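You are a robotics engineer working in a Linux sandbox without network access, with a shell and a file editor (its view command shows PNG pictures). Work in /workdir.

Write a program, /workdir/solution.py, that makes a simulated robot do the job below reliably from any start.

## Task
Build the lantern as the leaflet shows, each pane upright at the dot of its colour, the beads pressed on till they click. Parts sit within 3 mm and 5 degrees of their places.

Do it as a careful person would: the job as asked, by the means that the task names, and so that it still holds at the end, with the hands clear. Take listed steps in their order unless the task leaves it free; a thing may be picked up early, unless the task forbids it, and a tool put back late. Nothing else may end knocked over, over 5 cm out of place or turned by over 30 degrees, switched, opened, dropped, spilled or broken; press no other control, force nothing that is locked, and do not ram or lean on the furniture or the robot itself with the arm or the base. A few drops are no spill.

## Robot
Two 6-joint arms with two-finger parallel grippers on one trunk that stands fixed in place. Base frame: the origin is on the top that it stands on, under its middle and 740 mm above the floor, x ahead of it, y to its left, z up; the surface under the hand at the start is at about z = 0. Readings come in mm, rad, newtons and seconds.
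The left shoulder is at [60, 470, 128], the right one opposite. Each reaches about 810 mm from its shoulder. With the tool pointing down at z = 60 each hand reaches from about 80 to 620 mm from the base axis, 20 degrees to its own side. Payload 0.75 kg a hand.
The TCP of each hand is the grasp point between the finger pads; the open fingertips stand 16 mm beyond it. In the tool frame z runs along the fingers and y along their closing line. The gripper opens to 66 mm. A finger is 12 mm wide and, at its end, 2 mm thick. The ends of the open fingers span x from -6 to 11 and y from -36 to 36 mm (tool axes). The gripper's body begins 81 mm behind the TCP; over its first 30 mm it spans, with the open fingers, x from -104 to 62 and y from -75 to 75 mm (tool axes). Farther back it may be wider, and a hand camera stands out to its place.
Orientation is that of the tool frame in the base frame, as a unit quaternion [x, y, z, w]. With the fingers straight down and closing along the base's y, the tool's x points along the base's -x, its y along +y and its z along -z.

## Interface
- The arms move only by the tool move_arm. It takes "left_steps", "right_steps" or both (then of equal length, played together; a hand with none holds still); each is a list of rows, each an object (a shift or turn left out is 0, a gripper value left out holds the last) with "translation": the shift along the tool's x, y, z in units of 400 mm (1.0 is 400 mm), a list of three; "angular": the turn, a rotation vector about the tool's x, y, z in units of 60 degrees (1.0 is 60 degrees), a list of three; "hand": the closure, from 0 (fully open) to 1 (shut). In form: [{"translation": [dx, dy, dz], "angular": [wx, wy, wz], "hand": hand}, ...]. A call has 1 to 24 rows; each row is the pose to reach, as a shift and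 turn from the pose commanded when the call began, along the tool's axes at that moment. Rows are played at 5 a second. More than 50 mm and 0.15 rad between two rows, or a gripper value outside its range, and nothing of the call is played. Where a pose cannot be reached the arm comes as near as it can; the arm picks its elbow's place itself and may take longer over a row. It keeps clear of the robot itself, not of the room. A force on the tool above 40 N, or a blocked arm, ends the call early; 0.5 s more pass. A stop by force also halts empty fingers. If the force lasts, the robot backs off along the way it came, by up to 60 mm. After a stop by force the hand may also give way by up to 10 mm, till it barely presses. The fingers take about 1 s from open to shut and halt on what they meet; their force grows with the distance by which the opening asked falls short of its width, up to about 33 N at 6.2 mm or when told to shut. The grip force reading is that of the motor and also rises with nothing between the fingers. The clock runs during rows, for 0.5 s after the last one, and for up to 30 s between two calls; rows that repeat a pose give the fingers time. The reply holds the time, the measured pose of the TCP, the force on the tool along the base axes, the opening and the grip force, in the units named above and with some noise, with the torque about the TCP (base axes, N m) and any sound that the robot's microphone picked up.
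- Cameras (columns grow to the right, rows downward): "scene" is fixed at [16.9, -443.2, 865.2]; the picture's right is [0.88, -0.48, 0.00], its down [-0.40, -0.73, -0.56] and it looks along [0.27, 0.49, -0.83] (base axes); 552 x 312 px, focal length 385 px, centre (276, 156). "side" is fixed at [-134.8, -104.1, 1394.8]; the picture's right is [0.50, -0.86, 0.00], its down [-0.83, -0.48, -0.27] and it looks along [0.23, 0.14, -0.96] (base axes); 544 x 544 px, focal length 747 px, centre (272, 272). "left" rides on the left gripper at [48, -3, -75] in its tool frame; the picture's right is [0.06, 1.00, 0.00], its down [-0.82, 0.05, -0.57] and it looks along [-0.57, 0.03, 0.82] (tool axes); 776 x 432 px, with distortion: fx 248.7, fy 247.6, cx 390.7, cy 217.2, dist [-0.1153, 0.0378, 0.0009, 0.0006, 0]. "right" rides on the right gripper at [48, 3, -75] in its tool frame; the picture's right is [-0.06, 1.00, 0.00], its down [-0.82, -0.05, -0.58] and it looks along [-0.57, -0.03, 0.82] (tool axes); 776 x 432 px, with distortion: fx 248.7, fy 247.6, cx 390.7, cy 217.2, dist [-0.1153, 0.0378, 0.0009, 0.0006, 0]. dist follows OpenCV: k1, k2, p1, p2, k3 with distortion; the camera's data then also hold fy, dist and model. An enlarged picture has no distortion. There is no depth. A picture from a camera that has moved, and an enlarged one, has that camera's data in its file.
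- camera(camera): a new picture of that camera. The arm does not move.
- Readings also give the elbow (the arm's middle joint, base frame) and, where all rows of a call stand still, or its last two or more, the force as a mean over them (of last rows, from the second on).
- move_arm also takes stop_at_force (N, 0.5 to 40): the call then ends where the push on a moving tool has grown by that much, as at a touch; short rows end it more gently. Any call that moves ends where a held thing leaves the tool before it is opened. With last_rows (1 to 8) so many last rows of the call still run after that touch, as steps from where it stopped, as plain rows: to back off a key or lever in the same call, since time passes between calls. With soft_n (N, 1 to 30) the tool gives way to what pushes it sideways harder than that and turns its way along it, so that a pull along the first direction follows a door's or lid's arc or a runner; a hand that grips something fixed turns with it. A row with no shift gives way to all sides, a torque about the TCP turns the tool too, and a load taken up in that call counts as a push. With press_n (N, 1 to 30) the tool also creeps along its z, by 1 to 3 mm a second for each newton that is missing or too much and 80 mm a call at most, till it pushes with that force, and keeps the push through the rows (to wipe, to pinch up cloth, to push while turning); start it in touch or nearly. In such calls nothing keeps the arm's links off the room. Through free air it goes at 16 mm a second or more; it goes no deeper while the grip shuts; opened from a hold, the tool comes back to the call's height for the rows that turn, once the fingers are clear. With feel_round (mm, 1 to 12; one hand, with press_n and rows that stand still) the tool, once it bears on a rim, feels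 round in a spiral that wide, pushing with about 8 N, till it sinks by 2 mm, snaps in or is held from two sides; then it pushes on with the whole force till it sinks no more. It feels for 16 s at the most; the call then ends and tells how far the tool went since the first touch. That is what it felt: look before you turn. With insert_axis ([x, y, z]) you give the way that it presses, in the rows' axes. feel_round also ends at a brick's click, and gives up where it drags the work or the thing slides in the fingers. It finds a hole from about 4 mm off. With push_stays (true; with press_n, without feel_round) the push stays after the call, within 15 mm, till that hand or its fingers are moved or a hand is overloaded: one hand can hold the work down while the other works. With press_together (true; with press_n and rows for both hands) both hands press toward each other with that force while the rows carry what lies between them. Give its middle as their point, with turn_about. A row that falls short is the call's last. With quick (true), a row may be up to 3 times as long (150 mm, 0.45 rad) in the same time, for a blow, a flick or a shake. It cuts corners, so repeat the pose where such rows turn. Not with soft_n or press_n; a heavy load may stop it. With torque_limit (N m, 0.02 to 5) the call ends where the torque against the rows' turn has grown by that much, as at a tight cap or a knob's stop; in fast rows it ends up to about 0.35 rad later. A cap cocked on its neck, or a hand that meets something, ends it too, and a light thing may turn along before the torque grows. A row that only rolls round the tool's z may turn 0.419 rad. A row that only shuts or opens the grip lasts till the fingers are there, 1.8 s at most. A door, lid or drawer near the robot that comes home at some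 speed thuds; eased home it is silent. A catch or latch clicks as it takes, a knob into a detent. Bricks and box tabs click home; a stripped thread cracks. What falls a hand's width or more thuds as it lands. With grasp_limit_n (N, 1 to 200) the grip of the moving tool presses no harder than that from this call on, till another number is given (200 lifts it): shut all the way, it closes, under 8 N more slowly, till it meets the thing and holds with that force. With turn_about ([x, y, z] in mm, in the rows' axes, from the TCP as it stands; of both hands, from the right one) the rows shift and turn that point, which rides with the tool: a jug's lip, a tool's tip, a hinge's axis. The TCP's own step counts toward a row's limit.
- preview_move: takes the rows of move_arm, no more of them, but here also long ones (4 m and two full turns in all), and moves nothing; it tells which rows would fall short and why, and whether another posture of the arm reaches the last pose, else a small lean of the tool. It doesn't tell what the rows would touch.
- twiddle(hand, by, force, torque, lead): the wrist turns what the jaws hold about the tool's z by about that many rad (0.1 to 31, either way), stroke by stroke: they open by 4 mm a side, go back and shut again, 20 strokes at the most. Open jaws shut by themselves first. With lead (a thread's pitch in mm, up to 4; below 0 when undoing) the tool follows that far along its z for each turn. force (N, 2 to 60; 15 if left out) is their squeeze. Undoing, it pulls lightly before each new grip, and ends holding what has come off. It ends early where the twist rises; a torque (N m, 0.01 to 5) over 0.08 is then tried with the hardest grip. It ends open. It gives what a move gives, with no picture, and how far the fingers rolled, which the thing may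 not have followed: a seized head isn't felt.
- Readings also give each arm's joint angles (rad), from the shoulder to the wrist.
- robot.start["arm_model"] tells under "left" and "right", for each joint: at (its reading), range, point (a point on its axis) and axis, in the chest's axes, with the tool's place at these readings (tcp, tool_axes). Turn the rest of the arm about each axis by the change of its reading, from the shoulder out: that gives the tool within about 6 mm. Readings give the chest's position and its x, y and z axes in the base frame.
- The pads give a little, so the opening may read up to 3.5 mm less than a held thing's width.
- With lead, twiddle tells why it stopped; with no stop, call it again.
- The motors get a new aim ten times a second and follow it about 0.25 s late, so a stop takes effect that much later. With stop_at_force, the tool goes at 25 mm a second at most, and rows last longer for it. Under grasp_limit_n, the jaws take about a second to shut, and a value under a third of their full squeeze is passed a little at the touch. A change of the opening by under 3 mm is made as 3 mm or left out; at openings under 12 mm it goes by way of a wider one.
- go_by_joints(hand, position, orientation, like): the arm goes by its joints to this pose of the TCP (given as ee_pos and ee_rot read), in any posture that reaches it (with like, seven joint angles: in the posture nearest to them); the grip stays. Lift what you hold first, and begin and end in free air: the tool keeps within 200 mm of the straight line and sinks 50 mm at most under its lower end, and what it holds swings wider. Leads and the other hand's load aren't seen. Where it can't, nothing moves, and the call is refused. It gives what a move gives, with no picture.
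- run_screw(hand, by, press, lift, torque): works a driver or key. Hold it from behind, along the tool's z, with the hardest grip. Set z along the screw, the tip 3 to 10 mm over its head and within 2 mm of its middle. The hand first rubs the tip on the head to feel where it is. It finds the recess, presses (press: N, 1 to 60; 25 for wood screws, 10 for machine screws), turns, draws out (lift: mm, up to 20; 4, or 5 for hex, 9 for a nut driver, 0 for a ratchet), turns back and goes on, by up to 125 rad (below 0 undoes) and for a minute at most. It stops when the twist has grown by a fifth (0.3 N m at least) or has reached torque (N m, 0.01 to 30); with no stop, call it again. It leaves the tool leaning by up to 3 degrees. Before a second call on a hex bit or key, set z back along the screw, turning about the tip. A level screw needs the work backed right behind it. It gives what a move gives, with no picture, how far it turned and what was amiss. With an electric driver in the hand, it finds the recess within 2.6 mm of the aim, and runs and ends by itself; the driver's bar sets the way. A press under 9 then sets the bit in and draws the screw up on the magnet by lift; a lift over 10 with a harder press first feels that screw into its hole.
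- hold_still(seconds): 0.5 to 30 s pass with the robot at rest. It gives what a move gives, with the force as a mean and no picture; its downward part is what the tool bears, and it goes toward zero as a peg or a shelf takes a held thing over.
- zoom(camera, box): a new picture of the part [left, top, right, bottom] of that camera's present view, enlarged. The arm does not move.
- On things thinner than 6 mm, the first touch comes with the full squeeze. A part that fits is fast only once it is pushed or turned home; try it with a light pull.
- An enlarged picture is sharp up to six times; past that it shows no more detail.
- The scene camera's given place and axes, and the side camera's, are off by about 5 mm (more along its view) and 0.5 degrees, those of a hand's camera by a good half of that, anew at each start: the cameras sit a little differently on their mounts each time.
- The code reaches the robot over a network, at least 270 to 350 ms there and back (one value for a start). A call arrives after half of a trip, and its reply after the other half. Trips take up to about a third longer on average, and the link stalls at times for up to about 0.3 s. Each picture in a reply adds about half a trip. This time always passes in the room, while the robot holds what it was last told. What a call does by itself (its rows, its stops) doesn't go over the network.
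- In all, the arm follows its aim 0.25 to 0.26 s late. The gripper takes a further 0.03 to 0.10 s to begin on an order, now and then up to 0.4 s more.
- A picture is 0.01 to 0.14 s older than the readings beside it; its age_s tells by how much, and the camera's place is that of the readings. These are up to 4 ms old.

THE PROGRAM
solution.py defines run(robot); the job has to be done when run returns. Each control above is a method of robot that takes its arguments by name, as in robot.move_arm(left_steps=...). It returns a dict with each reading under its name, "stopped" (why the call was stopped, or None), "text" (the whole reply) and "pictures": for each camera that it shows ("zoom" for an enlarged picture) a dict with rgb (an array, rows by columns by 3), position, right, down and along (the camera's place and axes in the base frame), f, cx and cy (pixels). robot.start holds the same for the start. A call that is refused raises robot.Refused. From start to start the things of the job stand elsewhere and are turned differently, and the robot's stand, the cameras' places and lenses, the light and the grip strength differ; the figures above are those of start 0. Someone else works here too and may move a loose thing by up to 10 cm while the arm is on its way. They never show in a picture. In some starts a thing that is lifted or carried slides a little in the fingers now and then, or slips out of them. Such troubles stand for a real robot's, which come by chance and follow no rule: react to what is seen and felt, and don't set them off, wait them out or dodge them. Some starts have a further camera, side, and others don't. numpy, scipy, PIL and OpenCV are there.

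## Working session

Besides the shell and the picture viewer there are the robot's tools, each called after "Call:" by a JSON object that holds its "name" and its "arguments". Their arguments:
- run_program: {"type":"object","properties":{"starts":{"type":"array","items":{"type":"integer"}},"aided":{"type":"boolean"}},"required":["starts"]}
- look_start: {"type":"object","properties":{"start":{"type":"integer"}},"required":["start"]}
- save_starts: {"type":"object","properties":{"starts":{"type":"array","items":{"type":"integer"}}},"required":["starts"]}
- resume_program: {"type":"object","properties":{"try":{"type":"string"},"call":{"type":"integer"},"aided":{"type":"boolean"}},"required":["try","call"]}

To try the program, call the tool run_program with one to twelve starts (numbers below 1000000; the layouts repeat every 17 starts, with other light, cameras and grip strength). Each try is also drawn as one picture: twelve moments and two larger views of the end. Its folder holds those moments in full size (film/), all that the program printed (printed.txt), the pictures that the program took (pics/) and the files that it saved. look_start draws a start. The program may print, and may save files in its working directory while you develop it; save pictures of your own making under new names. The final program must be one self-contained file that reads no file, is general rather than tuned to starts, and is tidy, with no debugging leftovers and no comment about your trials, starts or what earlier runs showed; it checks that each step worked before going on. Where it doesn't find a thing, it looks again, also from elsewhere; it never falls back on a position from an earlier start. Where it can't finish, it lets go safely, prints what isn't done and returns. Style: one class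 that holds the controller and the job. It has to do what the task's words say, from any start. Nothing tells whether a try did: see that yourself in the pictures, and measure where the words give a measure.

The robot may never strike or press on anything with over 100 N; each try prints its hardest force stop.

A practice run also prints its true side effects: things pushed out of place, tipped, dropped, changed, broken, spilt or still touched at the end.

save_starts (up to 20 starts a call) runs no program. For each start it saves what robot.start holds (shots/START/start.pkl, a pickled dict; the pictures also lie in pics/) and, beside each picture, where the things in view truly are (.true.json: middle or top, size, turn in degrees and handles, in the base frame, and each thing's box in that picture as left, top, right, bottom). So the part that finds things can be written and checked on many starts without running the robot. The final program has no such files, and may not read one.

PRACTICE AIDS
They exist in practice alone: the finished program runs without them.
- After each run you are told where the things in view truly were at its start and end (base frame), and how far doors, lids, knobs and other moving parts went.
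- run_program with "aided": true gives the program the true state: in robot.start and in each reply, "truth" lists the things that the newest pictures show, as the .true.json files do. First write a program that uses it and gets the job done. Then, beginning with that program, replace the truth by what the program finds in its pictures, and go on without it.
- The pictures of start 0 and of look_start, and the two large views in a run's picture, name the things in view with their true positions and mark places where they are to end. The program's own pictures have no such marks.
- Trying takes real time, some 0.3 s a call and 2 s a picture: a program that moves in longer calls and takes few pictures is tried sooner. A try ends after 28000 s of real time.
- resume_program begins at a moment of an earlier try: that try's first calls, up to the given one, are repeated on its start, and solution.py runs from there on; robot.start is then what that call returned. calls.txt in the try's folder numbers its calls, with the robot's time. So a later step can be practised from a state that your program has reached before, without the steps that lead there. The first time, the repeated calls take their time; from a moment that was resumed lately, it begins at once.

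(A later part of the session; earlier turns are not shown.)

```bash
cd /workdir && sed -n 331,640p src/f_job.py
```

```text
        """Pictures of a hand's side of the table from high above."""
        side, shots = np.sign(self.arms[hand].root[1, 3]), []
        for x, y in ((400, 420), (130, 230), (380, 30)):
            points = oblong(60, 60, 0, np.array([x, side * y]) + self.rng.uniform(-wide, wide, 2))
            angles, sights, shown = self.viewpoints(hand, points, (50, 65, 80), (470, 540), range(-180, 180, 30), aside=12)
            self.go_best(hand, angles, shown - sights[:, 2] + self.rng.uniform(0, wide / 300, len(shown)))
            shots.append(self.snap(hand))
        self.park(hand)
        return shots

    def find_base(self, shots):
        """The base's rough pose, from the picture that shows it best."""
        found = []
        for view in map(self.view, shots):
            base = new_thing("base", base_shape(), next(likely_places([view], base_shape(), {}, [])))
            seek([view], base, FLAT * play_of(10, 6), [base])
            gain = seek([view], base, FLAT * play_of(4, 3), [base])
            share, count = refine([view], [(base, FLAT * play_of(4, 3))], [base]).get(id(base), (0, 0))
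            found.append((gain * share * min(count, 100), base))
        return max(found, key=lambda pair: pair[0])[1]

    def sight_base(self, hand, sightings, shots, colours):
        """Looks at the base from several sides, for the arm's errors and the colours of the dots."""
        base, play = self.base, play_of(6, 3.2)
        points = corners(base)
        angles, _, shown = self.viewpoints(hand, points, (30, 42, 55, 70, 82), (300, 360, 430, 520), ignore=base)
        far = np.linalg.norm(tool_pose(self.arms[hand], angles)[:, :3, 3] - points.mean(axis=0), axis=1)
        visited, misses = [self.angles(hand)], 0
        while len(visited) < 9 and misses < 3:
            novelty = np.min([np.linalg.norm((angles - old) * (2, 1.5, 1.5, 1, 1, 0.5), axis=1) for old in visited], axis=0)
            visited.append(self.go_best(hand, angles, np.minimum(novelty, 1.5) + 3 * shown - far / 500))
            shot = self.snap(hand, points + 0.35 * (points - points.mean(axis=0)))
            view = self.view(shot)
            seek([view], view, play, [base], base)
            seek([view], view, play * (1, 1, 1, 0.3, 0.3, 0.5), [base], base)
            if refine([view], [(view, 2 * play), (base, 0 * play)], [base]).get(id(base), (0, 0))[0] < 0.55:
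                misses += 1
                continue
            sightings.append((hand, shot.angles[hand], inv(view.pose) @ base.local))
            dots = project(view, apply(base.local, circle(DOT_OUT, DECK, count=4)))
            colours += [sample(colour_map(view, colour), dots[None])[0] for colour in PANE_COLOURS]
            if len(visited) % 4 == 2:
                shots.append(self.snap(hand))
        self.park(hand)

    def calibrate(self, shots):
        """Finds the base, and from it how the arms truly stand. Returns whether that worked."""
        self.base = self.find_base(shots)
        self.scene, sightings, colours = [self.base], [], np.zeros((4, 4))
        for hand in HANDS:
            self.sight_base(hand, sightings, shots, colours)
        for _ in range(2):
            if min(sum(hand == seen[0] for seen in sightings) for hand in HANDS) < 5:
                return False
            errors, pose, misses = solve_errors(self.nominal, sightings, self.base.local)
            sightings = [seen for seen, miss in zip(sightings, misses) if miss < 1.5]
        for hand in HANDS:
            self.drives[hand].goal = self.drives[hand].goal + errors[hand][:6] - self.arms[hand].offsets
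            self.arms[hand] = corrected_arm(self.nominal[hand], errors[hand])
        self.base.local = pose
        order = max(itertools.permutations(range(4)), key=lambda dots: colours[range(4), dots].sum())
        self.dots = dict(zip(PANE_COLOURS, order))
        return True

    def try_out(self, kind, pose, views):
        """A thing fitted to the views from a rough pose, with how much it looks like its kind."""
        thing = new_thing(kind, SHAPES[kind](), pose)
        play = FLAT * play_of(4 + thing.shape.boxes[0, 1, 0] / 20, 8 if thing.shape.symmetry < 24 else 0)
        scene = self.scene + [thing]
        seek(views, thing, play, scene)
        gain = seek(views, thing, play / 2, scene)
        share, points = refine(views, [(thing, play / 2)], scene).get(id(thing), (0, 0))
        thing.likeness = gain * share * points / (points + 40)
        return thing

    def find(self, kind, count, views, known):
        """Adds to the scene what looks like this kind of thing, till that many clearly do."""
        found = []
        for pose in itertools.islice(likely_places(views, SHAPES[kind](), known, self.scene), 2 * count + 3):
            starts = [pose @ turn(Z, angle * DEG) for angle in ((0, 30, 60) if kind == "post" else (0,))]
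            thing = max((self.try_out(kind, start, views) for start in starts), key=lambda t: t.likeness)
            apart = min(np.linalg.norm((pose_of(t) - thing.local)[:2, 3]) for t in self.scene if t.parent not in HANDS)
            if thing.likeness > 0.08 and apart > 17:
                self.scene.append(thing)
                found.append(thing)
            if sum(t.likeness > 0.22 for t in found) >= count:
                break
        return found

    def find_panes(self, block, colours, views):
        """Adds the panes of these colours that stand in the block."""
        fits = {}
        for colour, slot in itertools.product(colours, SLOTS):
            pane = new_thing("pane", pane_shape(colour), shift(slot, 0, 6) @ turn(Z, QUARTER), block)
            pane.colour, pane.likeness = colour, seek(views, pane, np.array([1.5, 1.5, 0, 0, 1.5 * DEG, 0]), [block, pane])
            fits[colour, slot] = pane
        choices = [[fits[pair] for pair in zip(colours, slots)] for slots in itertools.permutations(SLOTS, len(colours))]
        self.scene += [pane for pane in max(choices, key=lambda panes: sum(p.likeness for p in panes)) if pane.likeness > 0.12]

    def take_stock(self, views):
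        """Finds what stands on the table. Returns whether all parts are there."""
        before, known = self.scene, {}
        self.scene = [t for t in before if t.seated or t is self.base or t.parent in HANDS]
        taken = [t.colour or t.kind for t in self.scene]
        for kind, count in STOCK.items():
            if count > taken.count(kind):
                found = self.find(kind, count - taken.count(kind), views, known)
                if kind == "block" and found:
                    self.find_panes(max(found, key=lambda t: t.likeness), [c for c in PANE_COLOURS if c not in taken], views)
        names = [t.colour or t.kind for t in self.scene]
        return all(names.count(name) >= STOCK.get(name, 1) for name in PANE_COLOURS + ("roof", "post", "light", "bead"))

    def follow_base(self, views):
        """Finds the base again, with what is on it, wherever it has got to."""
        base, built = self.base, [t for t in self.scene if rides_on(t, self.base)]
        signs = [(weight / (2 if t.kind == "post" else 1), colour, apply(inv(base.local) @ pose_of(t), points))
                 for t in built for weight, colour, points in t.shape.signs if weight > 0 or t.kind in ("base", "roof")]
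        places = likely_places(views, SimpleNamespace(signs=signs, symmetry=4, boxes=base.shape.boxes), {}, [])
        before, found = base.local, []
        for base.local in [before] + list(itertools.islice(places, 3)):
            seek(views, base, FLAT * play_of(8, 6), built)
            gain = seek(views, base, FLAT * play_of(3, 2), built)
            refine(views, [(base, FLAT * play_of(3, 2))], built)
            found.append((gain, base.local))
        poses = max(found, key=lambda pair: pair[0])[1] @ turn(Z, np.arange(4) * QUARTER)
        dots = circle(DOT_OUT, DECK, count=4)
        merits = [0.1 * np.trace(inv(before) @ pose)
                  + sum(sample(colour_map(view, colour), project(view, apply(pose, dots[[side]]))[None]).item() / 255
                        for view in views for colour, side in self.dots.items()) for pose in poses]
        base.local = poses[np.argmax(merits)]

    def look_round(self, wide):
        """Pictures of the whole table."""
        for hand in HANDS:
            self.park(hand)
        return [self.snap("scene")] + [shot for hand in HANDS for shot in self.look_over(hand, wide)]

    def settle_views(self, shots):
        """The views of some pictures. The fixed camera's is the first, and is set right by the base."""
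        views = [self.view(shot) for shot in shots]
        seek(views[:1], views[0], play_of(6, 0.5), self.scene, self.base)
        return views

    def look_again(self):
        """Finds everything anew, from other places each time, till no part is missing."""
        shots = []
        for wide in (30, 70, 110):
            shots = self.look_round(wide) + shots[1:7]
            self.follow_base([self.view(shot) for shot in shots[1:]])
            if self.take_stock(self.settle_views(shots)):
                return

    def survey(self):
        """Gets to know the arms and the table."""
        for hand in HANDS:
            self.play(hand, np.linspace(self.angles(hand), self.angles(hand) + (0, 0.3, 0, 0, 0, 0), 8))
        for wide in (0, 60, 120):
            shots = self.look_round(wide)
            if self.calibrate(shots):
                break
        else:
            raise RuntimeError("the base wasn't seen well enough")
        if not self.take_stock(self.settle_views(shots)):
            self.look_again()
        self.floor = 0.0
        self.table = np.float32([pose_of(t)[:2, 3] for t in self.scene if t.likeness > 0.22] + [arm.root[:2, 3] for arm in self.arms.values()])

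    # ------------------------------------------------------------ choosing grips

    def hold_costs(self, hand, thing, pose, grips, rise, gap, wanted=True):
        """What it costs a hand to hold a thing at a pose, for each way round and each grip. It is
        infinite where the hand can't move in along its fingers or carry the thing up by rise. A
        single grip is one that is made already, and needs less to spare."""
        tools = pose @ ways_round(thing.kind)[:, None] @ grips
        angles = arm_angles(self.arms[hand], np.stack([tools, tools @ shift(z=-BACK), shift(z=rise) @ tools]))
        spare, margin = comfort(self.arms[hand], angles).min(axis=0), 1.0 if len(grips) > 1 else 0.1
        fine = (spare > 0.04 * margin) & (np.abs(angles - angles[0]).max(axis=(0, 3)) < 1) & wanted
        for barred in self.barred[hand]:
            fine &= span(angles, barred).min(axis=0) > 45
        costs = np.full(fine.shape, np.inf)
        if fine.any():
            obstacles = self.obstacles(hand, thing, other_arm=False)
            room = np.min([self.clearance(hand, stage[fine], gap, obstacles) for stage in angles[:2]], axis=0)
            cost = (7 / np.maximum(room, 3)) ** 2 + 0.12 / np.maximum(spare[fine], 0.04) + np.abs(angles[0, fine, 3]) / 4
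            costs[fine] = np.where(room > 2 * margin, cost, np.inf)
        return costs

    def seat_costs(self, hand, thing, seat, grips, wanted=True):
        pose = shift(z=LOOSE[thing.kind] * (0.5 if len(grips) > 1 else 1)) @ self.base.local @ seat
        return self.hold_costs(hand, thing, pose, grips, HOVER - pose[2, 3], GRIPS[thing.hold].width + 14, wanted)

    def table_costs(self, hand, thing, pose, grips, wanted=True):
        return self.hold_costs(hand, thing, pose, grips, LIFT, GRIPS[thing.hold].opening, wanted)

    def free_spots(self, thing):
        """Poses on the table with room for a thing, those that suit both arms best first."""
        spots = np.array(list(itertools.product(range(60, 460, 20), range(-300, 301, 20))), float)
        spots = spots[[cv2.pointPolygonTest(cv2.convexHull(self.table), spot, False) >= 0 for spot in spots]]
        cloud = self.obstacles(HANDS[0], thing, other_arm=False)[0][0].data
        room = cKDTree(cloud[cloud[:, 2] < 150, :2]).query(spots)[0] - np.linalg.norm(thing.shape.boxes[0, 1, :2])
        far = np.max([np.linalg.norm(spots - arm.root[:2, 3], axis=1) for arm in self.arms.values()], axis=0)
        merits = np.where(room > 14, np.minimum(room, 70) - far / 2.5, -np.inf)
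        while np.isfinite(merits.max()):
            spot = spots[merits.argmax()]
            merits[np.linalg.norm(spots - spot, axis=1) < 45] = -np.inf
            for angle in (0, 25, -25) if thing.shape.symmetry < 24 else (0,):
                yield shift(*spot) @ turn(Z, angle * DEG)

    def relays(self, hand, thing, grips, costs, ends):
        """Ways to go on by setting a thing down, for either hand to take it anew."""
        new_grips = grip_poses(thing.hold)[0]
        for spot in itertools.islice(self.free_spots(thing), 24):
            put = costs + self.table_costs(hand, thing, spot, grips, np.isfinite(costs)).min(axis=0)
            if np.isfinite(put.min()):
                on = min((self.table_costs(taker, thing, spot, new_grips, np.isfinite(end)) + end).min() for taker, end in ends.items())
                if np.isfinite(on):
                    yield SimpleNamespace(cost=put.min() + on + 6, grip=put.argmin(), spot=spot, taking=None)

    def handovers(self, hand, thing, grips, costs, ends):
        """Ways to go on by passing a pane to the other hand in the air."""
        taker, gap = OTHER[hand], GRIPS["pane"].opening
        new_grips = (ways_round("pane")[:, None] @ grip_poses("pane")[0]).reshape(-1, 4, 4)
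        sums = costs[:, None] + np.tile(ends[taker], 2)
        x, y, z, yaw, roll = (part.ravel() for part in np.meshgrid(
            (180, 260, 340), (-120, 0, 120), (220, 290), np.arange(0, 360, 20) * DEG, np.arange(-40, 41, 20) * DEG))
        spots = shift(x, y, z) @ turn(Z, yaw) @ turn(Y, roll)
        body = link_points(gap)[2]
        tree, bulky = cKDTree(body), body[:, 2] < -40
        for pair in np.argsort(sums, axis=None)[:np.isfinite(sums).sum()]:
            give, take = np.unravel_index(pair, sums.shape)
            apart = tree.query(apply(inv(grips[give]) @ new_grips[take], body))[0]
            if apart.min() < 12 or apart[bulky].min() < 35:
                continue
            angles = {h: arm_angles(self.arms[h], np.stack([spots @ grip, spots @ grip @ shift(z=-BACK)]))
                      for h, grip in ((hand, grips[give]), (taker, new_grips[take]))}
            spare = np.min([np.minimum(comfort(self.arms[h], a), 0.6) - np.abs(a[..., 3]) / 10 for h, a in angles.items()], axis=(0, 1))
            for i in np.argsort(-spare)[:min(4, np.sum(spare > 0.05))]:
                room = min(self.clearance(h, a[:, i], gap, self.obstacles(h, thing, other_arm=False)).min() for h, a in angles.items())
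                if room > ROOM:
                    yield SimpleNamespace(cost=sums[give, take] + 0.3 / spare[i] + 20 / apart.min() + 6, grip=give, spot=spots[i], taking=new_grips[take])
                    break

    def way_on(self, hand, thing, grips, costs, seat):
        """Which of these grips, at these costs so far, gets a thing to its seat best. The answer
        holds the spot where the thing changes grip on its way, if it must."""
        direct = costs + self.seat_costs(hand, thing, seat, grips, np.isfinite(costs)).min(axis=0)
        ways = [SimpleNamespace(cost=direct.min() + 30 * (thing.misses > 1), grip=direct.argmin(), spot=None)]
        if ways[0].cost > 12 and np.isfinite(costs.min()):
            new_grips, extras = grip_poses(thing.hold)
            ends = {taker: extras + self.seat_costs(taker, thing, seat, new_grips).min(axis=0) for taker in HANDS}
            ways += itertools.islice((self.handovers if thing.kind == "pane" else self.relays)(hand, thing, grips, costs, ends), 4)
        return min(ways, key=lambda way: way.cost)

    def choose(self, things, seat):
        """The thing, the hand and the grip to begin with."""
        grips, extras = grip_poses(things[0].hold)
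        ends = {hand: self.seat_costs(hand, things[0], seat, grips).min(axis=0) for hand in HANDS}
        starts = [(thing, hand, extras + self.table_costs(hand, thing, pose_of(thing), grips)) for thing in things for hand in HANDS]
        starts.sort(key=lambda start: min((start[2] + ends[start[1]]).min(), start[2].min() + 12))
        for thing, hand, costs in starts:
            way = self.way_on(hand, thing, grips, costs.min(axis=0), seat)
            if np.isfinite(way.cost):
                return thing, hand, ways_round(thing.kind)[costs[:, way.grip].argmin()] @ grips[way.grip]
        if things[0].hold == "light":
            things[0].hold = "flame"
            return self.choose(things[:1], seat)
        raise RuntimeError(f"no hand can bring a {things[0].kind} to its place")

    def seats(self):
        """What goes where on the base, in the leaflet's order."""
        rods = np.array(CORNERS) * PITCH
        steps = [("light", None, shift(z=DECK))] + [("post", None, shift(*rod, DECK)) for rod in rods]
        steps += [("pane", colour, turn(Z, self.dots[colour] * QUARTER) @ shift(PITCH, 0, DECK) @ turn(Z, QUARTER)) for colour in PANE_COLOURS]
        return steps + [("roof", None, shift(z=POST_TOP))] + [("bead", None, shift(*rod, ROOF_TOP)) for rod in rods]

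    # ------------------------------------------------------------ taking and setting down

    def go_to(self, hand, pose, gap=None):
        self.travel(hand, arm_angles(self.arms[hand], pose), gap)

    def holds(self, hand, thing):
        return -4.5 < self.gap(hand) - GRIPS[thing.hold].width < 3 and self.gap(hand) > 0.6

    def close_on(self, hand, thing, grip):
        """Moves in along the fingers and shuts them on a thing."""
        pose = pose_of(thing, self.tools())
        there = self.settle(hand, pose @ grip @ shift(z=-28), 2.5, 2) and self.settle(hand, pose @ grip, 1.2, 4)
        if there:
            self.set_gap(hand, 0)
        if not (there and self.holds(hand, thing)):
            self.set_gap(hand, GRIPS[thing.hold].opening)
            self.slide(hand, self.tool(hand) @ shift(z=-BACK))
            raise RuntimeError(f"the fingers missed the {thing.kind}")
        thing.parent, thing.local, thing.misses = hand, inv(self.tool(hand)) @ pose, 0
        thing.local[1, 3] = 0.0

    def take(self, hand, thing, grip):
        """Picks a thing up from the table or the block."""
        self.park(OTHER[hand])
        self.set_gap(hand, GRIPS[thing.hold].opening)
        self.go_to(hand, pose_of(thing) @ grip @ shift(z=-BACK))
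        stand = thing.parent or thing
        stand.local = shift(z=-stand.local[2, 3]) @ stand.local
        play = np.array([3, 3, 0.6, 0, 0, 5 * DEG]) if stand.shape.symmetry < 24 else FLAT * play_of(3, 0)
        views = [self.look(hand, np.vstack([corners(stand), corners(thing)]) + self.rng.normal(0, 8, (16, 3)))]
        if not self.locate(stand, views, play):
            raise RuntimeError(f"the {thing.kind} isn't where it was")
        self.close_on(hand, thing, grip)
        self.slide(hand, shift(z=LIFT) @ self.tool(hand))
```

```bash
cd /workdir && sed -n 641,900p src/f_job.py; echo ------; cat dev/stub.py; echo ------; cat dev/traces.py; echo -----; cat dev/replay.py
```

```text
    def let_go(self, hand, parent):
        """Opens the fingers a little and draws them back. The load then rides on parent."""
        thing, tool = self.load(hand), self.tool(hand)
        thing.local = (inv(pose_of(parent)) if parent else np.eye(4)) @ tool @ thing.local
        thing.parent = parent
        self.set_gap(hand, GRIPS[thing.hold].width + 14)
        self.slide(hand, tool @ shift(z=-BACK))

    def watch(self, hand, points, along=None):
        """Views of what a hand holds and of these points: from its own camera, and from the other
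        hand's in two directions. That one then stays, looking along a line if one is given."""
        watcher = OTHER[hand]
        shown = np.vstack([points, corners(self.load(hand), self.tools())])
        angles, sights, share = self.viewpoints(watcher, shown, (20, 30, 42), (260, 340, 430, 520), (-60, -30, 0, 30, 60))
        far = np.linalg.norm(tool_pose(self.arms[watcher], angles)[:, :3, 3] - shown.mean(axis=0), axis=1)
        merits, level = 2 * share - far / 1500, unit(sights[:, :2])
        crossing = np.abs(level[:, None, 0] * level[:, 1] - level[:, None, 1] * level[:, 0])
        extras = (merits + 1.2 * crossing).max(axis=1, initial=0) if along is None else 1.5 * np.minimum(np.abs(level @ along[:2]), 0.93)
        last = self.best_free(watcher, angles, merits + extras)
        self.go_best(watcher, angles, merits + 1.2 * crossing[last])
        views = [self.look(watcher, shown)]
        self.travel(watcher, angles[last])
        return views + [self.look(watcher, shown), self.look(hand, shown)]

    def measure(self, thing, views, searches=()):
        """Fits a held thing and the base to the views, after searches of these widths. Returns
        whether both were found."""
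        turns = np.array([1.5, 3, 1.5]) * DEG * (1 if thing.shape.symmetry < 24 else 0.2)
        in_hand, on_table, before = np.r_[2.5, 1, 2.5, turns], FLAT * play_of(2, 1.5), [t.local for t in self.scene]
        for width in searches:
            seek(views, self.base, on_table * width, self.scene)
            seek(views, thing, in_hand * width, self.scene)
        firm = 0.25 if searches else 0.05
        unknowns = [(thing, in_hand * firm), (self.base, on_table * firm)] + [(view, VIEW_PLAY * 2 * firm) for view in views]
        unknowns += [(post, np.eye(6)[5] * 0.5 * DEG) for post in self.scene if post.seated and post.kind == "post"]
        shares = refine(views, unknowns, self.scene, (8, 4, 2))
        built = np.array([shares.get(id(t), (0, 0)) for t in self.scene if rides_on(t, self.base)])
        if shares.get(id(thing), (0, 0))[0] > LEAST[thing.kind] and built[:, 0] @ built[:, 1] > 0.4 * built[:, 1].sum():
            return True
        for other, local in zip(self.scene, before):
            other.local = local
        return False

    def mouth(self, seat, thing):
        """Points round the place where a part enters its seat."""
        return apply(self.base.local @ seat, oblong(*thing.shape.boxes[0, 1, :2], ENTRY[thing.kind] + 2))

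    def line_up(self, hand, seat):
        """Brings a hand's load over its seat and measures both. Returns the seat, turned as suits."""
        thing = self.load(hand)
        grip = inv(thing.local)
        seat = seat @ ways_round(thing.kind)[self.seat_costs(hand, thing, seat, grip[None])[:, 0].argmin()]
        hover = shift(z=HOVER - seat[2, 3]) @ self.base.local @ seat @ grip
        if not span(arm_angles(self.arms[hand], hover), self.angles(hand)) < 30:
            self.park(OTHER[hand])
            self.go_to(hand, hover)
        marks = apply(self.base.local, np.vstack([oblong(PITCH, PITCH, ROD_TIP), oblong(50, 50, DECK)]))
        along = (self.base.local @ seat)[:3, 0] if thing.kind == "pane" else None
        views = self.watch(hand, np.vstack([marks] + 2 * [self.mouth(seat, thing)]), along)
        if not (self.measure(thing, views, (1, 0.3)) or self.measure(thing, views, (3, 1, 0.3))):
            raise RuntimeError(f"the {thing.kind} or the base isn't where it should be")
        return seat

    def groove_line(self, seat):
        """How a pane's seat is off its place for the way that its posts have turned on their rods."""
        posts = [t.local for t in self.scene if t.seated and t.kind == "post"]
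        offsets = []
        for side in (-1, 1):
            post = min(posts, key=lambda pose: np.linalg.norm(pose[:3, 3] - apply(seat, (side * PITCH, 0, 0))))
            offsets.append(-side * 9.7 * np.clip(post[1, 0], -0.07, 0.07))
        return shift(y=np.mean(offsets)) @ turn(Z, (offsets[1] - offsets[0]) / 65)

    def over(self, hand, seat, height):
        """The tool's pose that puts its load so high above a seat."""
        thing = self.load(hand)
        seat = seat @ self.groove_line(seat) if thing.kind == "pane" else seat
        return shift(z=height) @ self.base.local @ seat @ inv(thing.local)

    def height(self, hand, seat):
        """How high a hand's load is above a seat."""
        return self.tool(hand)[2, 3] - self.over(hand, seat, 0)[2, 3]

    def look_close(self, hand, seat):
        """Measures a hand's load and its seat anew, from where the cameras are."""
        thing = self.load(hand)
        mouth = self.mouth(seat, thing)
        shown = np.vstack([mouth + skin([box(16, 16, -25, 30)], 99)[:, None]]).reshape(-1, 3)
        whole = np.vstack([corners(self.base), corners(thing, self.tools())])
        return self.measure(thing, [self.look(OTHER[hand], shown), self.look(hand, whole)])

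    def poise(self, hand, seat, height):
        """Lowers a load to a height above its seat till it stands true there. Each time it first
        swings a little aside, so that the joints come the same way and miss by the same."""
        thing, pose = self.load(hand), self.over(hand, seat, height)
        marks = apply(thing.local, oblong(*thing.shape.boxes[0, 1, :2] / 2, 0))
        path = arm_angles(self.arms[hand], shift(z=np.array([6, 7, 7, 6, 4, 2, 0, 0])) @ pose)
        path[1:3] += (0.005, 0, 0, 0.005, 0, 0.008)
        for count in range(6):
            if not self.play(hand, path):
                raise RuntimeError(f"the {hand} arm was stopped over the base")
            miss = np.linalg.norm(apply(self.tool(hand) - pose, marks) * (1, 1, 0.4), axis=1).max()
            self.note(hand, seat, f"poise {miss:.1f}")
            if miss < 0.6 + 0.12 * count:
                return
            self.make_up(hand, pose, 0.8 if miss > 1.5 else 0.5)

    def sink(self, hand, pose, foot, end, most):
        """Lowers the tool to a height above a pose, or till something snaps. Where it sticks, it
        pushes straight down at its point foot, harder each time, with so many N at most. Returns
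        the height that it got to."""
        arm, drive, snaps, force = self.arms[hand], self.drives[hand], self.snaps, 0
        height = self.tool(hand)[2, 3] - pose[2, 3]
        while height > end + 1.2 and force <= most and self.snaps == snaps:
            aim = height - 2 if force else max(height - 12, end - 1.5)
            drive.goal = arm_angles(arm, shift(z=height) @ pose)
            going = self.slide(hand, shift(z=aim) @ pose, 2.5, force * push_lead(arm, drive.goal, foot))
            before, height = height, self.tool(hand)[2, 3] - pose[2, 3]
            self.note(hand, pose, f"sink {aim:.1f} {force}", foot)
            if not going:
                return height
            if abs(height - aim) < 2.5:
                self.make_up(hand, shift(z=height) @ pose, 0.4)
            force = 0 if height < before - 3 else force + 5
        self.play(hand, [arm_angles(arm, shift(z=height) @ pose)] * 2)
        return height

    def lower(self, hand, seat, end, most):
        return self.sink(hand, self.over(hand, seat, 0), self.load(hand).local[:3, 3], end, most)

    def enter(self, hand, seat):
        """Gets a load started into its seat, by light touches in and round its middle. Returns
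        whether it is."""
        thing, phase = self.load(hand), self.rng.uniform(0, 2 * np.pi)
        entry = ENTRY[thing.kind]
        inside = entry - min(3.5, 0.45 * entry)
        self.slide(hand, self.over(hand, seat, entry + 10), 4)
        for count in range(5):
            if not self.look_close(hand, seat):
                return False
            aim = seat @ shift(*apply(turn(Z, phase + count * QUARTER), (1.3 * (count > 0), 0, 0)))
            self.poise(hand, aim, entry + 2.5)
            if self.lower(hand, aim, max(entry - 6, 0), 5 * (thing.kind != "bead")) < inside:
                return self.look_close(hand, seat) and self.height(hand, seat) < inside + 0.5
            self.slide(hand, self.over(hand, aim, entry + 8), 3)
        return False

    def press_top(self, hand, bead):
        """Presses a bead that sits on its rod with the shut fingers."""
        pose, tips = self.tool(hand), np.array([(-6, 0, 16.0), (7, 0, 16)])
        tip = tips[apply(pose, tips)[:, 2].argmin()]
        pose = shift(*apply(pose_of(bead), (0, 0, 18)) - apply(pose, tip)) @ pose
        self.set_gap(hand, 0)
        if self.settle(hand, shift(z=8) @ pose, 1.5, 3):
            self.sink(hand, pose, tip, -5, 30)
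        self.slide(hand, shift(z=35) @ pose)

    def insert(self, hand, seat):
        """Puts a hand's load into its seat and lets go. Returns whether it got there."""
        thing, snaps = self.load(hand), self.snaps
        height = np.inf
        if self.enter(hand, seat):
            height = self.lower(hand, seat, 1.0, 15) if thing.kind != "bead" else 0
        if height > LOOSE[thing.kind]:
            thing.misses += 1
            self.slide(hand, self.over(hand, seat, HOVER - seat[2, 3]), 4)
            return False
        if thing.kind != "bead" or self.snaps == snaps:
            self.lower(hand, seat, *((-4, 20) if thing.kind == "bead" else (min(height, 2) - 2, 0)))
        self.let_go(hand, self.base)
        thing.local, thing.seated = shift(*seat[:3, 3]) if thing.kind == "post" else seat, True
        if thing.kind == "bead" and self.snaps == snaps:
            self.press_top(hand, thing)
        self.locate(thing, [self.look(OTHER[hand], np.vstack([corners(thing), corners(self.base)]))], play_of(1, 1))
        thing.local = shift(*seat[:3, 3]) if thing.kind == "post" else seat
        return True

    def set_down(self, hand, spot):
        """Stands a hand's load on the table."""
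        thing = self.load(hand)
        grip = inv(thing.local)
        spot = spot @ ways_round(thing.kind)[self.table_costs(hand, thing, spot, grip[None])[:, 0].argmin()]
        self.park(OTHER[hand])
        self.go_to(hand, shift(z=LIFT) @ spot @ grip)
        self.slide(hand, shift(z=-2) @ spot @ grip, 4)
        self.let_go(hand, None)
        thing.local = shift(*thing.local[:2, 3]) @ turn(Z, np.arctan2(*thing.local[1::-1, 0]))

    def hand_over(self, hand, spot, taking):
        """Passes a hand's load to the other one."""
        thing, taker = self.load(hand), OTHER[hand]
        self.park(taker)
        self.go_to(hand, spot @ inv(thing.local))
        views = self.watch(hand, np.zeros((0, 3)))
        if not self.locate(thing, views, play_of(2.5, 2.5)):
            raise RuntimeError(f"the {thing.kind} isn't seen in the hand")
        self.set_gap(taker, GRIPS[thing.hold].opening)
        self.go_to(taker, pose_of(thing, self.tools()) @ taking @ shift(z=-BACK))
        self.locate(thing, [self.look(taker, corners(thing, self.tools()))], play_of(1, 0.5))
        self.close_on(taker, thing, taking)
        self.set_gap(hand, GRIPS[thing.hold].opening)
        self.slide(hand, self.tool(hand) @ shift(z=-BACK))

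    def advance(self, kind, colour, seat):
        """Takes a part one stage nearer to its seat. Returns whether it is there."""
        hand = next((hand for hand in HANDS if self.load(hand)), None)
        if hand is None:
            things = [t for t in self.scene if t.kind == kind and t.colour == colour and not t.seated]
            things.sort(key=lambda t: -t.likeness)
            things = things[:STOCK.get(kind, 1) - sum(t.seated and t.kind == kind and t.colour == colour for t in self.scene)]
            if not things:
                raise RuntimeError(f"a {kind} is missing")
            thing, hand, grip = self.choose(things, seat)
            self.take(hand, thing, grip)
        thing = self.load(hand)
        way = self.way_on(hand, thing, inv(thing.local)[None], np.zeros(1), seat)
        if way.spot is None:
            return self.insert(hand, self.line_up(hand, seat))
        if way.taking is None:
            self.set_down(hand, way.spot)
        else:
            self.hand_over(hand, way.spot, way.taking)
        return False

    def recover(self):
        """After trouble: forgets what has left the fingers, and looks where everything is."""
        for hand in HANDS:
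            if self.load(hand) and not self.holds(hand, self.load(hand)):
                self.scene = [t for t in self.scene if t.parent != hand]
        self.look_again()

    def fit(self, kind, colour, seat):
        """Gets one part into its seat."""
        for _ in range(12):
            try:
                if self.advance(kind, colour, seat):
                    return
            except (RuntimeError, self.robot.Refused) as trouble:
                print(f"Looking again: {trouble}.")
                self.recover()
        raise RuntimeError(f"the {kind} can't be fitted")

    def build(self):
        self.survey()
        for step in self.seats():
            self.fit(*step)
        for hand in HANDS:
            self.park(hand)


def run(robot):
    Lantern(robot).build()
------
import sys; sys.path[:0]=['/workdir/src','/workdir/dev']
import f_job as M, wrap as Wr
def run(robot):
    Wr.make(M)(robot).build()
------
from wrap import where
W=lambda P:where(M,P)
def spy(name):
    f=getattr(M,name); f=getattr(f,'orig',f)
    def g(*a,**k): r=f(*a,**k); setattr(M,'last_'+name,r); return r
    g.orig=f; setattr(M,name,g)
for n in('seek','refine','solve_errors'): spy(n)
shares=lambda s:' '.join(f'{t.kind[:2]}{int(100*M.last_refine[id(t)][0])}/{M.last_refine[id(t)][1]}' for t in s.scene if id(t) in M.last_refine)
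trace('find_base',lambda s,a,r:W(r.local))
trace('calibrate',lambda s,a,r:(pickle.dump(a[0],open('shots.pkl','wb')),f'{r} {W(s.base.local)} {s.dots} {M.last_solve_errors[2] if r else 0}')[1])
trace('find',lambda s,a,r:a[0]+' '+' '.join(f'{t.likeness:.2f}@{t.local[0,3]:.0f},{t.local[1,3]:.0f}' for t in r))
trace('find_panes',lambda s,a,r:' '.join(f'{t.colour}:{t.likeness:.2f}' for t in s.scene if t.parent is a[0]))
trace('survey',lambda s,a,r:s.save('survey'))
trace('locate',lambda s,a,r:(s.draw(a[1],'locate_'+a[0].kind),f'{a[0].kind} {r} gain {M.last_seek:.2f} {shares(s)} {W(a[0].local)}')[1])
trace('settle',lambda s,a,r:None if r else f'{r} {a[0]} miss {(s.tool(a[0])-a[1])[:3,3]} lead {np.round(s.drives[a[0]].lead*1000)}')
trace('route',lambda s,a,r:None if len(r)<4 else f'{a[0]} {len(r)} legs')
trace('travel',lambda s,a,r:None)
def note(s,hand,seat,tag,foot=None):
    P=s.load(hand).local if s.load(hand) else M.shift(*foot)@M.inv(M.shift(*-seat[:3,3])@seat); pose=seat if foot is not None else s.over(hand,seat,0)
    P=M.inv(pose@P)@s.tool(hand)@P; s.log('  ',tag,W(P),'F',*np.round(s.reply[hand+'_wrist_force']).astype(int))
Dev.note=note
trace('choose',lambda s,a,r:f'{r[0].kind} {r[1]} at {W(M.pose_of(r[0]))} tilt {np.degrees(np.arccos(-r[2][2,2])):.0f}')
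trace('close_on',lambda s,a,r:f'gap {s.gap(a[0])} force {s.reply[a[0]+"_gripper_force"]} {W(a[1].local)}')
def before_measure(s,a): s._b=(a[0].local.copy(),s.base.local.copy())
trace('measure',lambda s,a,r:(s.draw(a[1],'measure_'+a[0].kind),f'{r} part {W(a[0].local@M.inv(s._b[0]))} base {W(M.inv(s._b[1])@s.base.local)} {shares(s)} {[round(float(np.degrees(p.local[1,0])),1) for p in s.scene if p.seated and p.kind=="post"]}')[1],before_measure)
trace('take',lambda s,a,r:s.save('took_'+a[1].kind))
trace('line_up',lambda s,a,r:(setattr(s,'lined',(a[0],r)),s.save('lined'),delattr(s,'lined'))[1])
trace('fit',lambda s,a,r:s.save('fit_'+a[0]))
trace('hand_over',lambda s,a,r:s.save('handed'))
trace('set_down',lambda s,a,r:s.save('set'))
trace('follow_base',lambda s,a,r:W(s.base.local))
trace('take_stock',lambda s,a,r:(s.draw(a[0],'stock') if not r or s.floor==0 else 0,r)[1])
trace('insert',lambda s,a,r:r)
trace('advance',lambda s,a,r:None)
trace('recover',lambda s,a,r:s.save('recovered'),lambda s,a:s.save('trouble'))
-----
import sys,pickle,glob,time; sys.path[:0]=['/workdir/src','/workdir/dev','/workdir']
import f_job as M
from f_job import *
from mont import mont
from wrap import where
np.set_printoptions(precision=2,suppress=True,linewidth=200)
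W=lambda P:where(M,P)
def state(path):
    L=Lantern.__new__(Lantern); vars(L).update(pickle.load(open(sorted(glob.glob('/workdir/runs/'+path))[-1],'rb'))); return L
def bgr(v,k=120): return np.clip((v.rgb/v.balance if hasattr(v,'rgb') else v.image)*k,0,255).astype(np.uint8)[...,::-1].copy()
def draw(v,things,scene=None,k=120):
    im=bgr(v,k)
    for t in things:
        l=outline(v,t,scene or things,300)
        for (x,y),o in zip(l.pixels,l.outer): cv2.circle(im,(int(x),int(y)),1 if o else 0,(0,255,0) if o else (255,0,255),-1)
    return im
import json,os
def pic(run,n):
    z=[int(l.split()[0]) for l in open(f'/workdir/runs/{run}/calls.txt') if l.strip().endswith('zoom')]
    n=sorted(int(f.split('_')[0]) for f in os.listdir(f'/workdir/runs/{run}/pics') if f.endswith('zoom.json'))[z.index(n)]
    p=json.load(open(f'/workdir/runs/{run}/pics/{n:03d}_zoom.json')); p['rgb']=cv2.imread(f'/workdir/runs/{run}/pics/{n:03d}_zoom.png')[...,::-1].copy(); return p
def shot(L,run,n,cam,angles=None):
    p=pic(run,n); a={h:arm_angles(L.nominal[h],L.reading(h)) for h in HANDS}; a.update(angles or {})
    a[cam]=arm_angles(L.nominal[cam],camera_pose(p)@inv(L.nominal[cam].camera))
    return SimpleNamespace(camera=cam,picture=p,gaps={h:L.gap(h) for h in HANDS},angles=a)
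```

```bash
cd /workdir && cat dev/wrap.py; echo ----; cat dev/lg; echo ----; cat dev/lb; echo ----; cat dev/plan.py; echo; ls runs | tail -20; ls runs/026* | head -50; df -h /workdir | tail -1; free -m
```

```text
"""Development wrapper: logs, overlays, checkpoints."""
import sys,os,pickle,time,traceback,glob; sys.path[:0]=['/workdir/dev','/workdir']
import numpy as np, cv2
np.set_printoptions(precision=2,suppress=True,linewidth=200)
cv2.setNumThreads(1)
class Spy:
    def __init__(s,robot,log): s.r=robot; s.n=0; s.start=robot.start; s.Refused=robot.Refused; s.log=log; s.truth=robot.start.get('truth'); s.t=robot.start.get('time',0)
    def __getattr__(s,name):
        def f(**k):
            s.n+=1
            try: r=getattr(s.r,name)(**k)
            except s.Refused as e: s.log('REFUSED',name,e); raise
            s.t=r.get('time',s.t); s.last=r
            if r.get('truth'): s.truth=r['truth']
            extra=[l for l in r['text'].split('\n') if l and not l.startswith(('time','left_','right_','chest','left joints','right joints','stops so far'))]
            if name not in('zoom','camera') and (extra or r['stopped']): s.log('  NOTE',name,r['stopped'],extra)
            return r
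        return f
def make(M):
    class Dev(M.Lantern):
        def __init__(s,robot,state=None):
            s.logf=open('log.txt','w'); spy=Spy(robot,s.log); s.npic=0; s.t0=time.time()
            if state: vars(s).update(pickle.load(open(state,'rb'))); s.robot=spy; spy.n=s.calls
            else: M.Lantern.__init__(s,spy)
        def log(s,*a): print(f'[{s.robot.n} {s.robot.t:.0f}s]',*a,file=s.logf,flush=True)
        def save(s,tag):
            s.calls=s.robot.n; pickle.dump({k:v for k,v in vars(s).items() if k not in('robot','logf','t0')},open(f'ck_{s.calls:04d}_{tag}.pkl','wb')); s.log('CHECKPOINT',tag,f'real {time.time()-s.t0:.0f} cpu {time.process_time():.0f}')
        def draw(s,views,tag,things=None):
            for v in views:
                im=np.clip(v.rgb/v.balance*120,0,255).astype(np.uint8)[...,::-1].copy()
                for t in things or s.scene:
                    l=M.outline(v,t,s.scene+[x for x in things or [] if not any(x is y for y in s.scene)],250)
                    for (x,y),o in zip(l.pixels,l.outer): cv2.circle(im,(int(x),int(y)),1 if o else 0,(0,255,0) if o else (255,0,255),-1)
                s.npic+=1; cv2.putText(im,f'{s.npic} c{s.robot.n} {tag}',(4,18),0,.6,(0,255,255),2); cv2.imwrite(f'v{s.npic:03d}_{tag}.jpg',im)
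    def trace(name,show=lambda s,a,r:'',before=None):
        if not hasattr(M.Lantern,name): return
        f=getattr(M.Lantern,name)
        def g(s,*a,**k):
            if before: before(s,a)
            try: r=f(s,*a,**k)
            except Exception as e:
                if not getattr(e,'seen',0): e.seen=1; s.log('RAISE in',name,repr(e))
                raise
            x=show(s,a,r)
            if x is not None: s.log(name,x)
            return r
        setattr(Dev,name,g)
    import importlib.util
    exec(open('/workdir/dev/traces.py').read(),dict(M=M,trace=trace,np=np,Dev=Dev,pickle=pickle))
    return Dev
def where(M,P): v=M.untwist(P); return f'({v[0]:.1f} {v[1]:.1f} {v[2]:.1f}|{np.degrees(v[3]):.1f} {np.degrees(v[4]):.1f} {np.degrees(v[5]):.1f})'
----
#!/bin/bash
# compact log: lg RUN [grep pattern]
grep -E "${2:-.}" /workdir/runs/$1/log.txt | sed -E 's/^\[([0-9]*) [0-9]*s\]/\1/; s/  */ /g; s/\[ /[/g; s/-0\.0\b/0/g; s/\b0\.0\b/0/g' | cut -c1-${3:-190}
----
#!/bin/bash
# log of one phase, terse: lb RUN FROM_PATTERN [drop pattern]
/workdir/dev/lg $1 . 400 | awk "/$2/{f=1} f" | grep -v -E "${3:-poise|CHECK}" | sed -E 's/ (ro|pa|po|li|ba)[0-9]+\/[0-9]+//g; s/ \[[-0-9., ]*\]$//; s/NOTE move_arm None//' | cut -c1-${4:-120}
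----
"""Dry run of the planner on the true layouts."""
import sys,time,re; sys.path.insert(0,'/workdir/dev')
from fake import *
np.set_printoptions(precision=2,suppress=True,linewidth=200)
KIND={'battery tea light':'light','cap bead':'bead','grooved post':'post','lantern base':'base','lantern roof':'roof','slotted block':'block'}
LEAF={0:(564,2,-85),1:(610,-69,-84),2:(617,172,-84),4:(595,-42,-101),6:(632,131,-89),7:(648,-92,-93),8:(646,85,-91),9:(565,35,-89),11:(635,9,-92),12:(550,58,-90),13:(678,22,-90)}
def layout(S,L):
    txt=open('/workdir/truth_all.txt').read().split('--- ')[S+1]
    for m in re.finditer(r'   ([a-z ]+) \[(.*?)\] \[.*?\] (\S+)',txt):
        if m[1] in KIND: x,y,z=eval(m[2]); L.scene.append(new_thing(KIND[m[1]],SHAPES[KIND[m[1]]](),shift(x,y)@turn(Z,float(m[3])*DEG)))
    get=lambda k:[t for t in L.scene if t.kind==k]
    L.base=get('base')[0]; L.dots=dict(yellow=0,blue=1,green=2,red=3)
    for c,x in zip(('green','red','blue','yellow'),SLOTS[::-1]):
        p=new_thing('pane',pane_shape(c),shift(x,0,6)@turn(Z,QUARTER),get('block')[0]); p.colour=c; L.scene.append(p)
    if S in LEAF: x,y,a=LEAF[S]; L.scene.append(new_thing('leaflet',leaflet_shape(),shift(x,y)@turn(Z,a*DEG)@shift(y=-97)))
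    L.floor=0.; L.table=np.float32([pose_of(t)[:2,3] for t in L.scene]+[a.root[:2,3] for a in L.arms.values()])
tilt=lambda g:round(np.degrees(np.arccos(-g[2,2])))
if __name__=='__main__':
  for S in map(int,sys.argv[1:]):
    L=Lantern(Fake(S)); layout(S,L); t0=time.time(); out=[]
    for kind,colour,seat in L.seats():
        things=[t for t in L.scene if t.kind==kind and t.colour==colour and not t.seated]; s=kind[:2]+':'
        try:
            thing,hand,grip=L.choose(things,seat)
            for _ in range(4):
                way=L.way_on(hand,thing,grip[None],np.zeros(1),seat); s+=f'{hand[0].upper()}{tilt(grip)}'+'f'*(thing.hold=='flame')
                if way.spot is None: s+=f'({way.cost:.0f})'; break
                if way.taking is not None: hand,grip=OTHER[hand],way.taking; s+='~'
                else: thing.local=way.spot; s+='_'; thing,hand,grip=L.choose([thing],seat)
        except RuntimeError as e: s+='FAIL'; thing=things[0]
        thing.parent,thing.local,thing.seated=L.base,seat,True; out.append(s)
    print(S,' '.join(out),f'{time.time()-t0:.0f}s',flush=True)

021_start2
021_start5
021_start7
021_start9
022_start1
023_start1
024_start1
025_start1
026_start0
026_start1
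026_start13
026_start16
026_start2
026_start4
026_start5
026_start7
027_start9
028_start9
029_start9
030_start9
runs/026_start0:
calls.txt
ck_0069_survey.pkl
ck_0077_took_light.pkl
ck_0085_lined.pkl
ck_0142_lined.pkl
ck_0154_set.pkl
ck_0162_took_light.pkl
ck_0169_lined.pkl
ck_0223_lined.pkl
ck_0277_set.pkl
ck_0286_took_light.pkl
ck_0293_lined.pkl
ck_0350_lined.pkl
ck_0362_set.pkl
ck_0370_took_light.pkl
ck_0377_lined.pkl
ck_0424_lined.pkl
ck_0437_set.pkl
film
film.png
log.txt
pics
printed.txt
shots.pkl
solution.py
v001_locate_light.jpg
v002_measure_light.jpg
v003_measure_light.jpg
v004_measure_light.jpg
v005_measure_light.jpg
v006_measure_light.jpg
v007_measure_light.jpg
v008_measure_light.jpg
v009_measure_light.jpg
v010_measure_light.jpg
v011_measure_light.jpg
v012_measure_light.jpg
v013_measure_light.jpg
v014_measure_light.jpg
v015_measure_light.jpg
v016_measure_light.jpg
v017_measure_light.jpg
v018_measure_light.jpg
v019_measure_light.jpg
v020_locate_light.jpg
v021_measure_light.jpg
v022_measure_light.jpg
v023_measure_light.jpg
v024_measure_light.jpg
/dev/vda        252G  5.9G   76G   8% /
               total        used        free      shared  buff/cache   available
Mem:            3984         320        3713          13         149        3664
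Swap:              0           0           0
```

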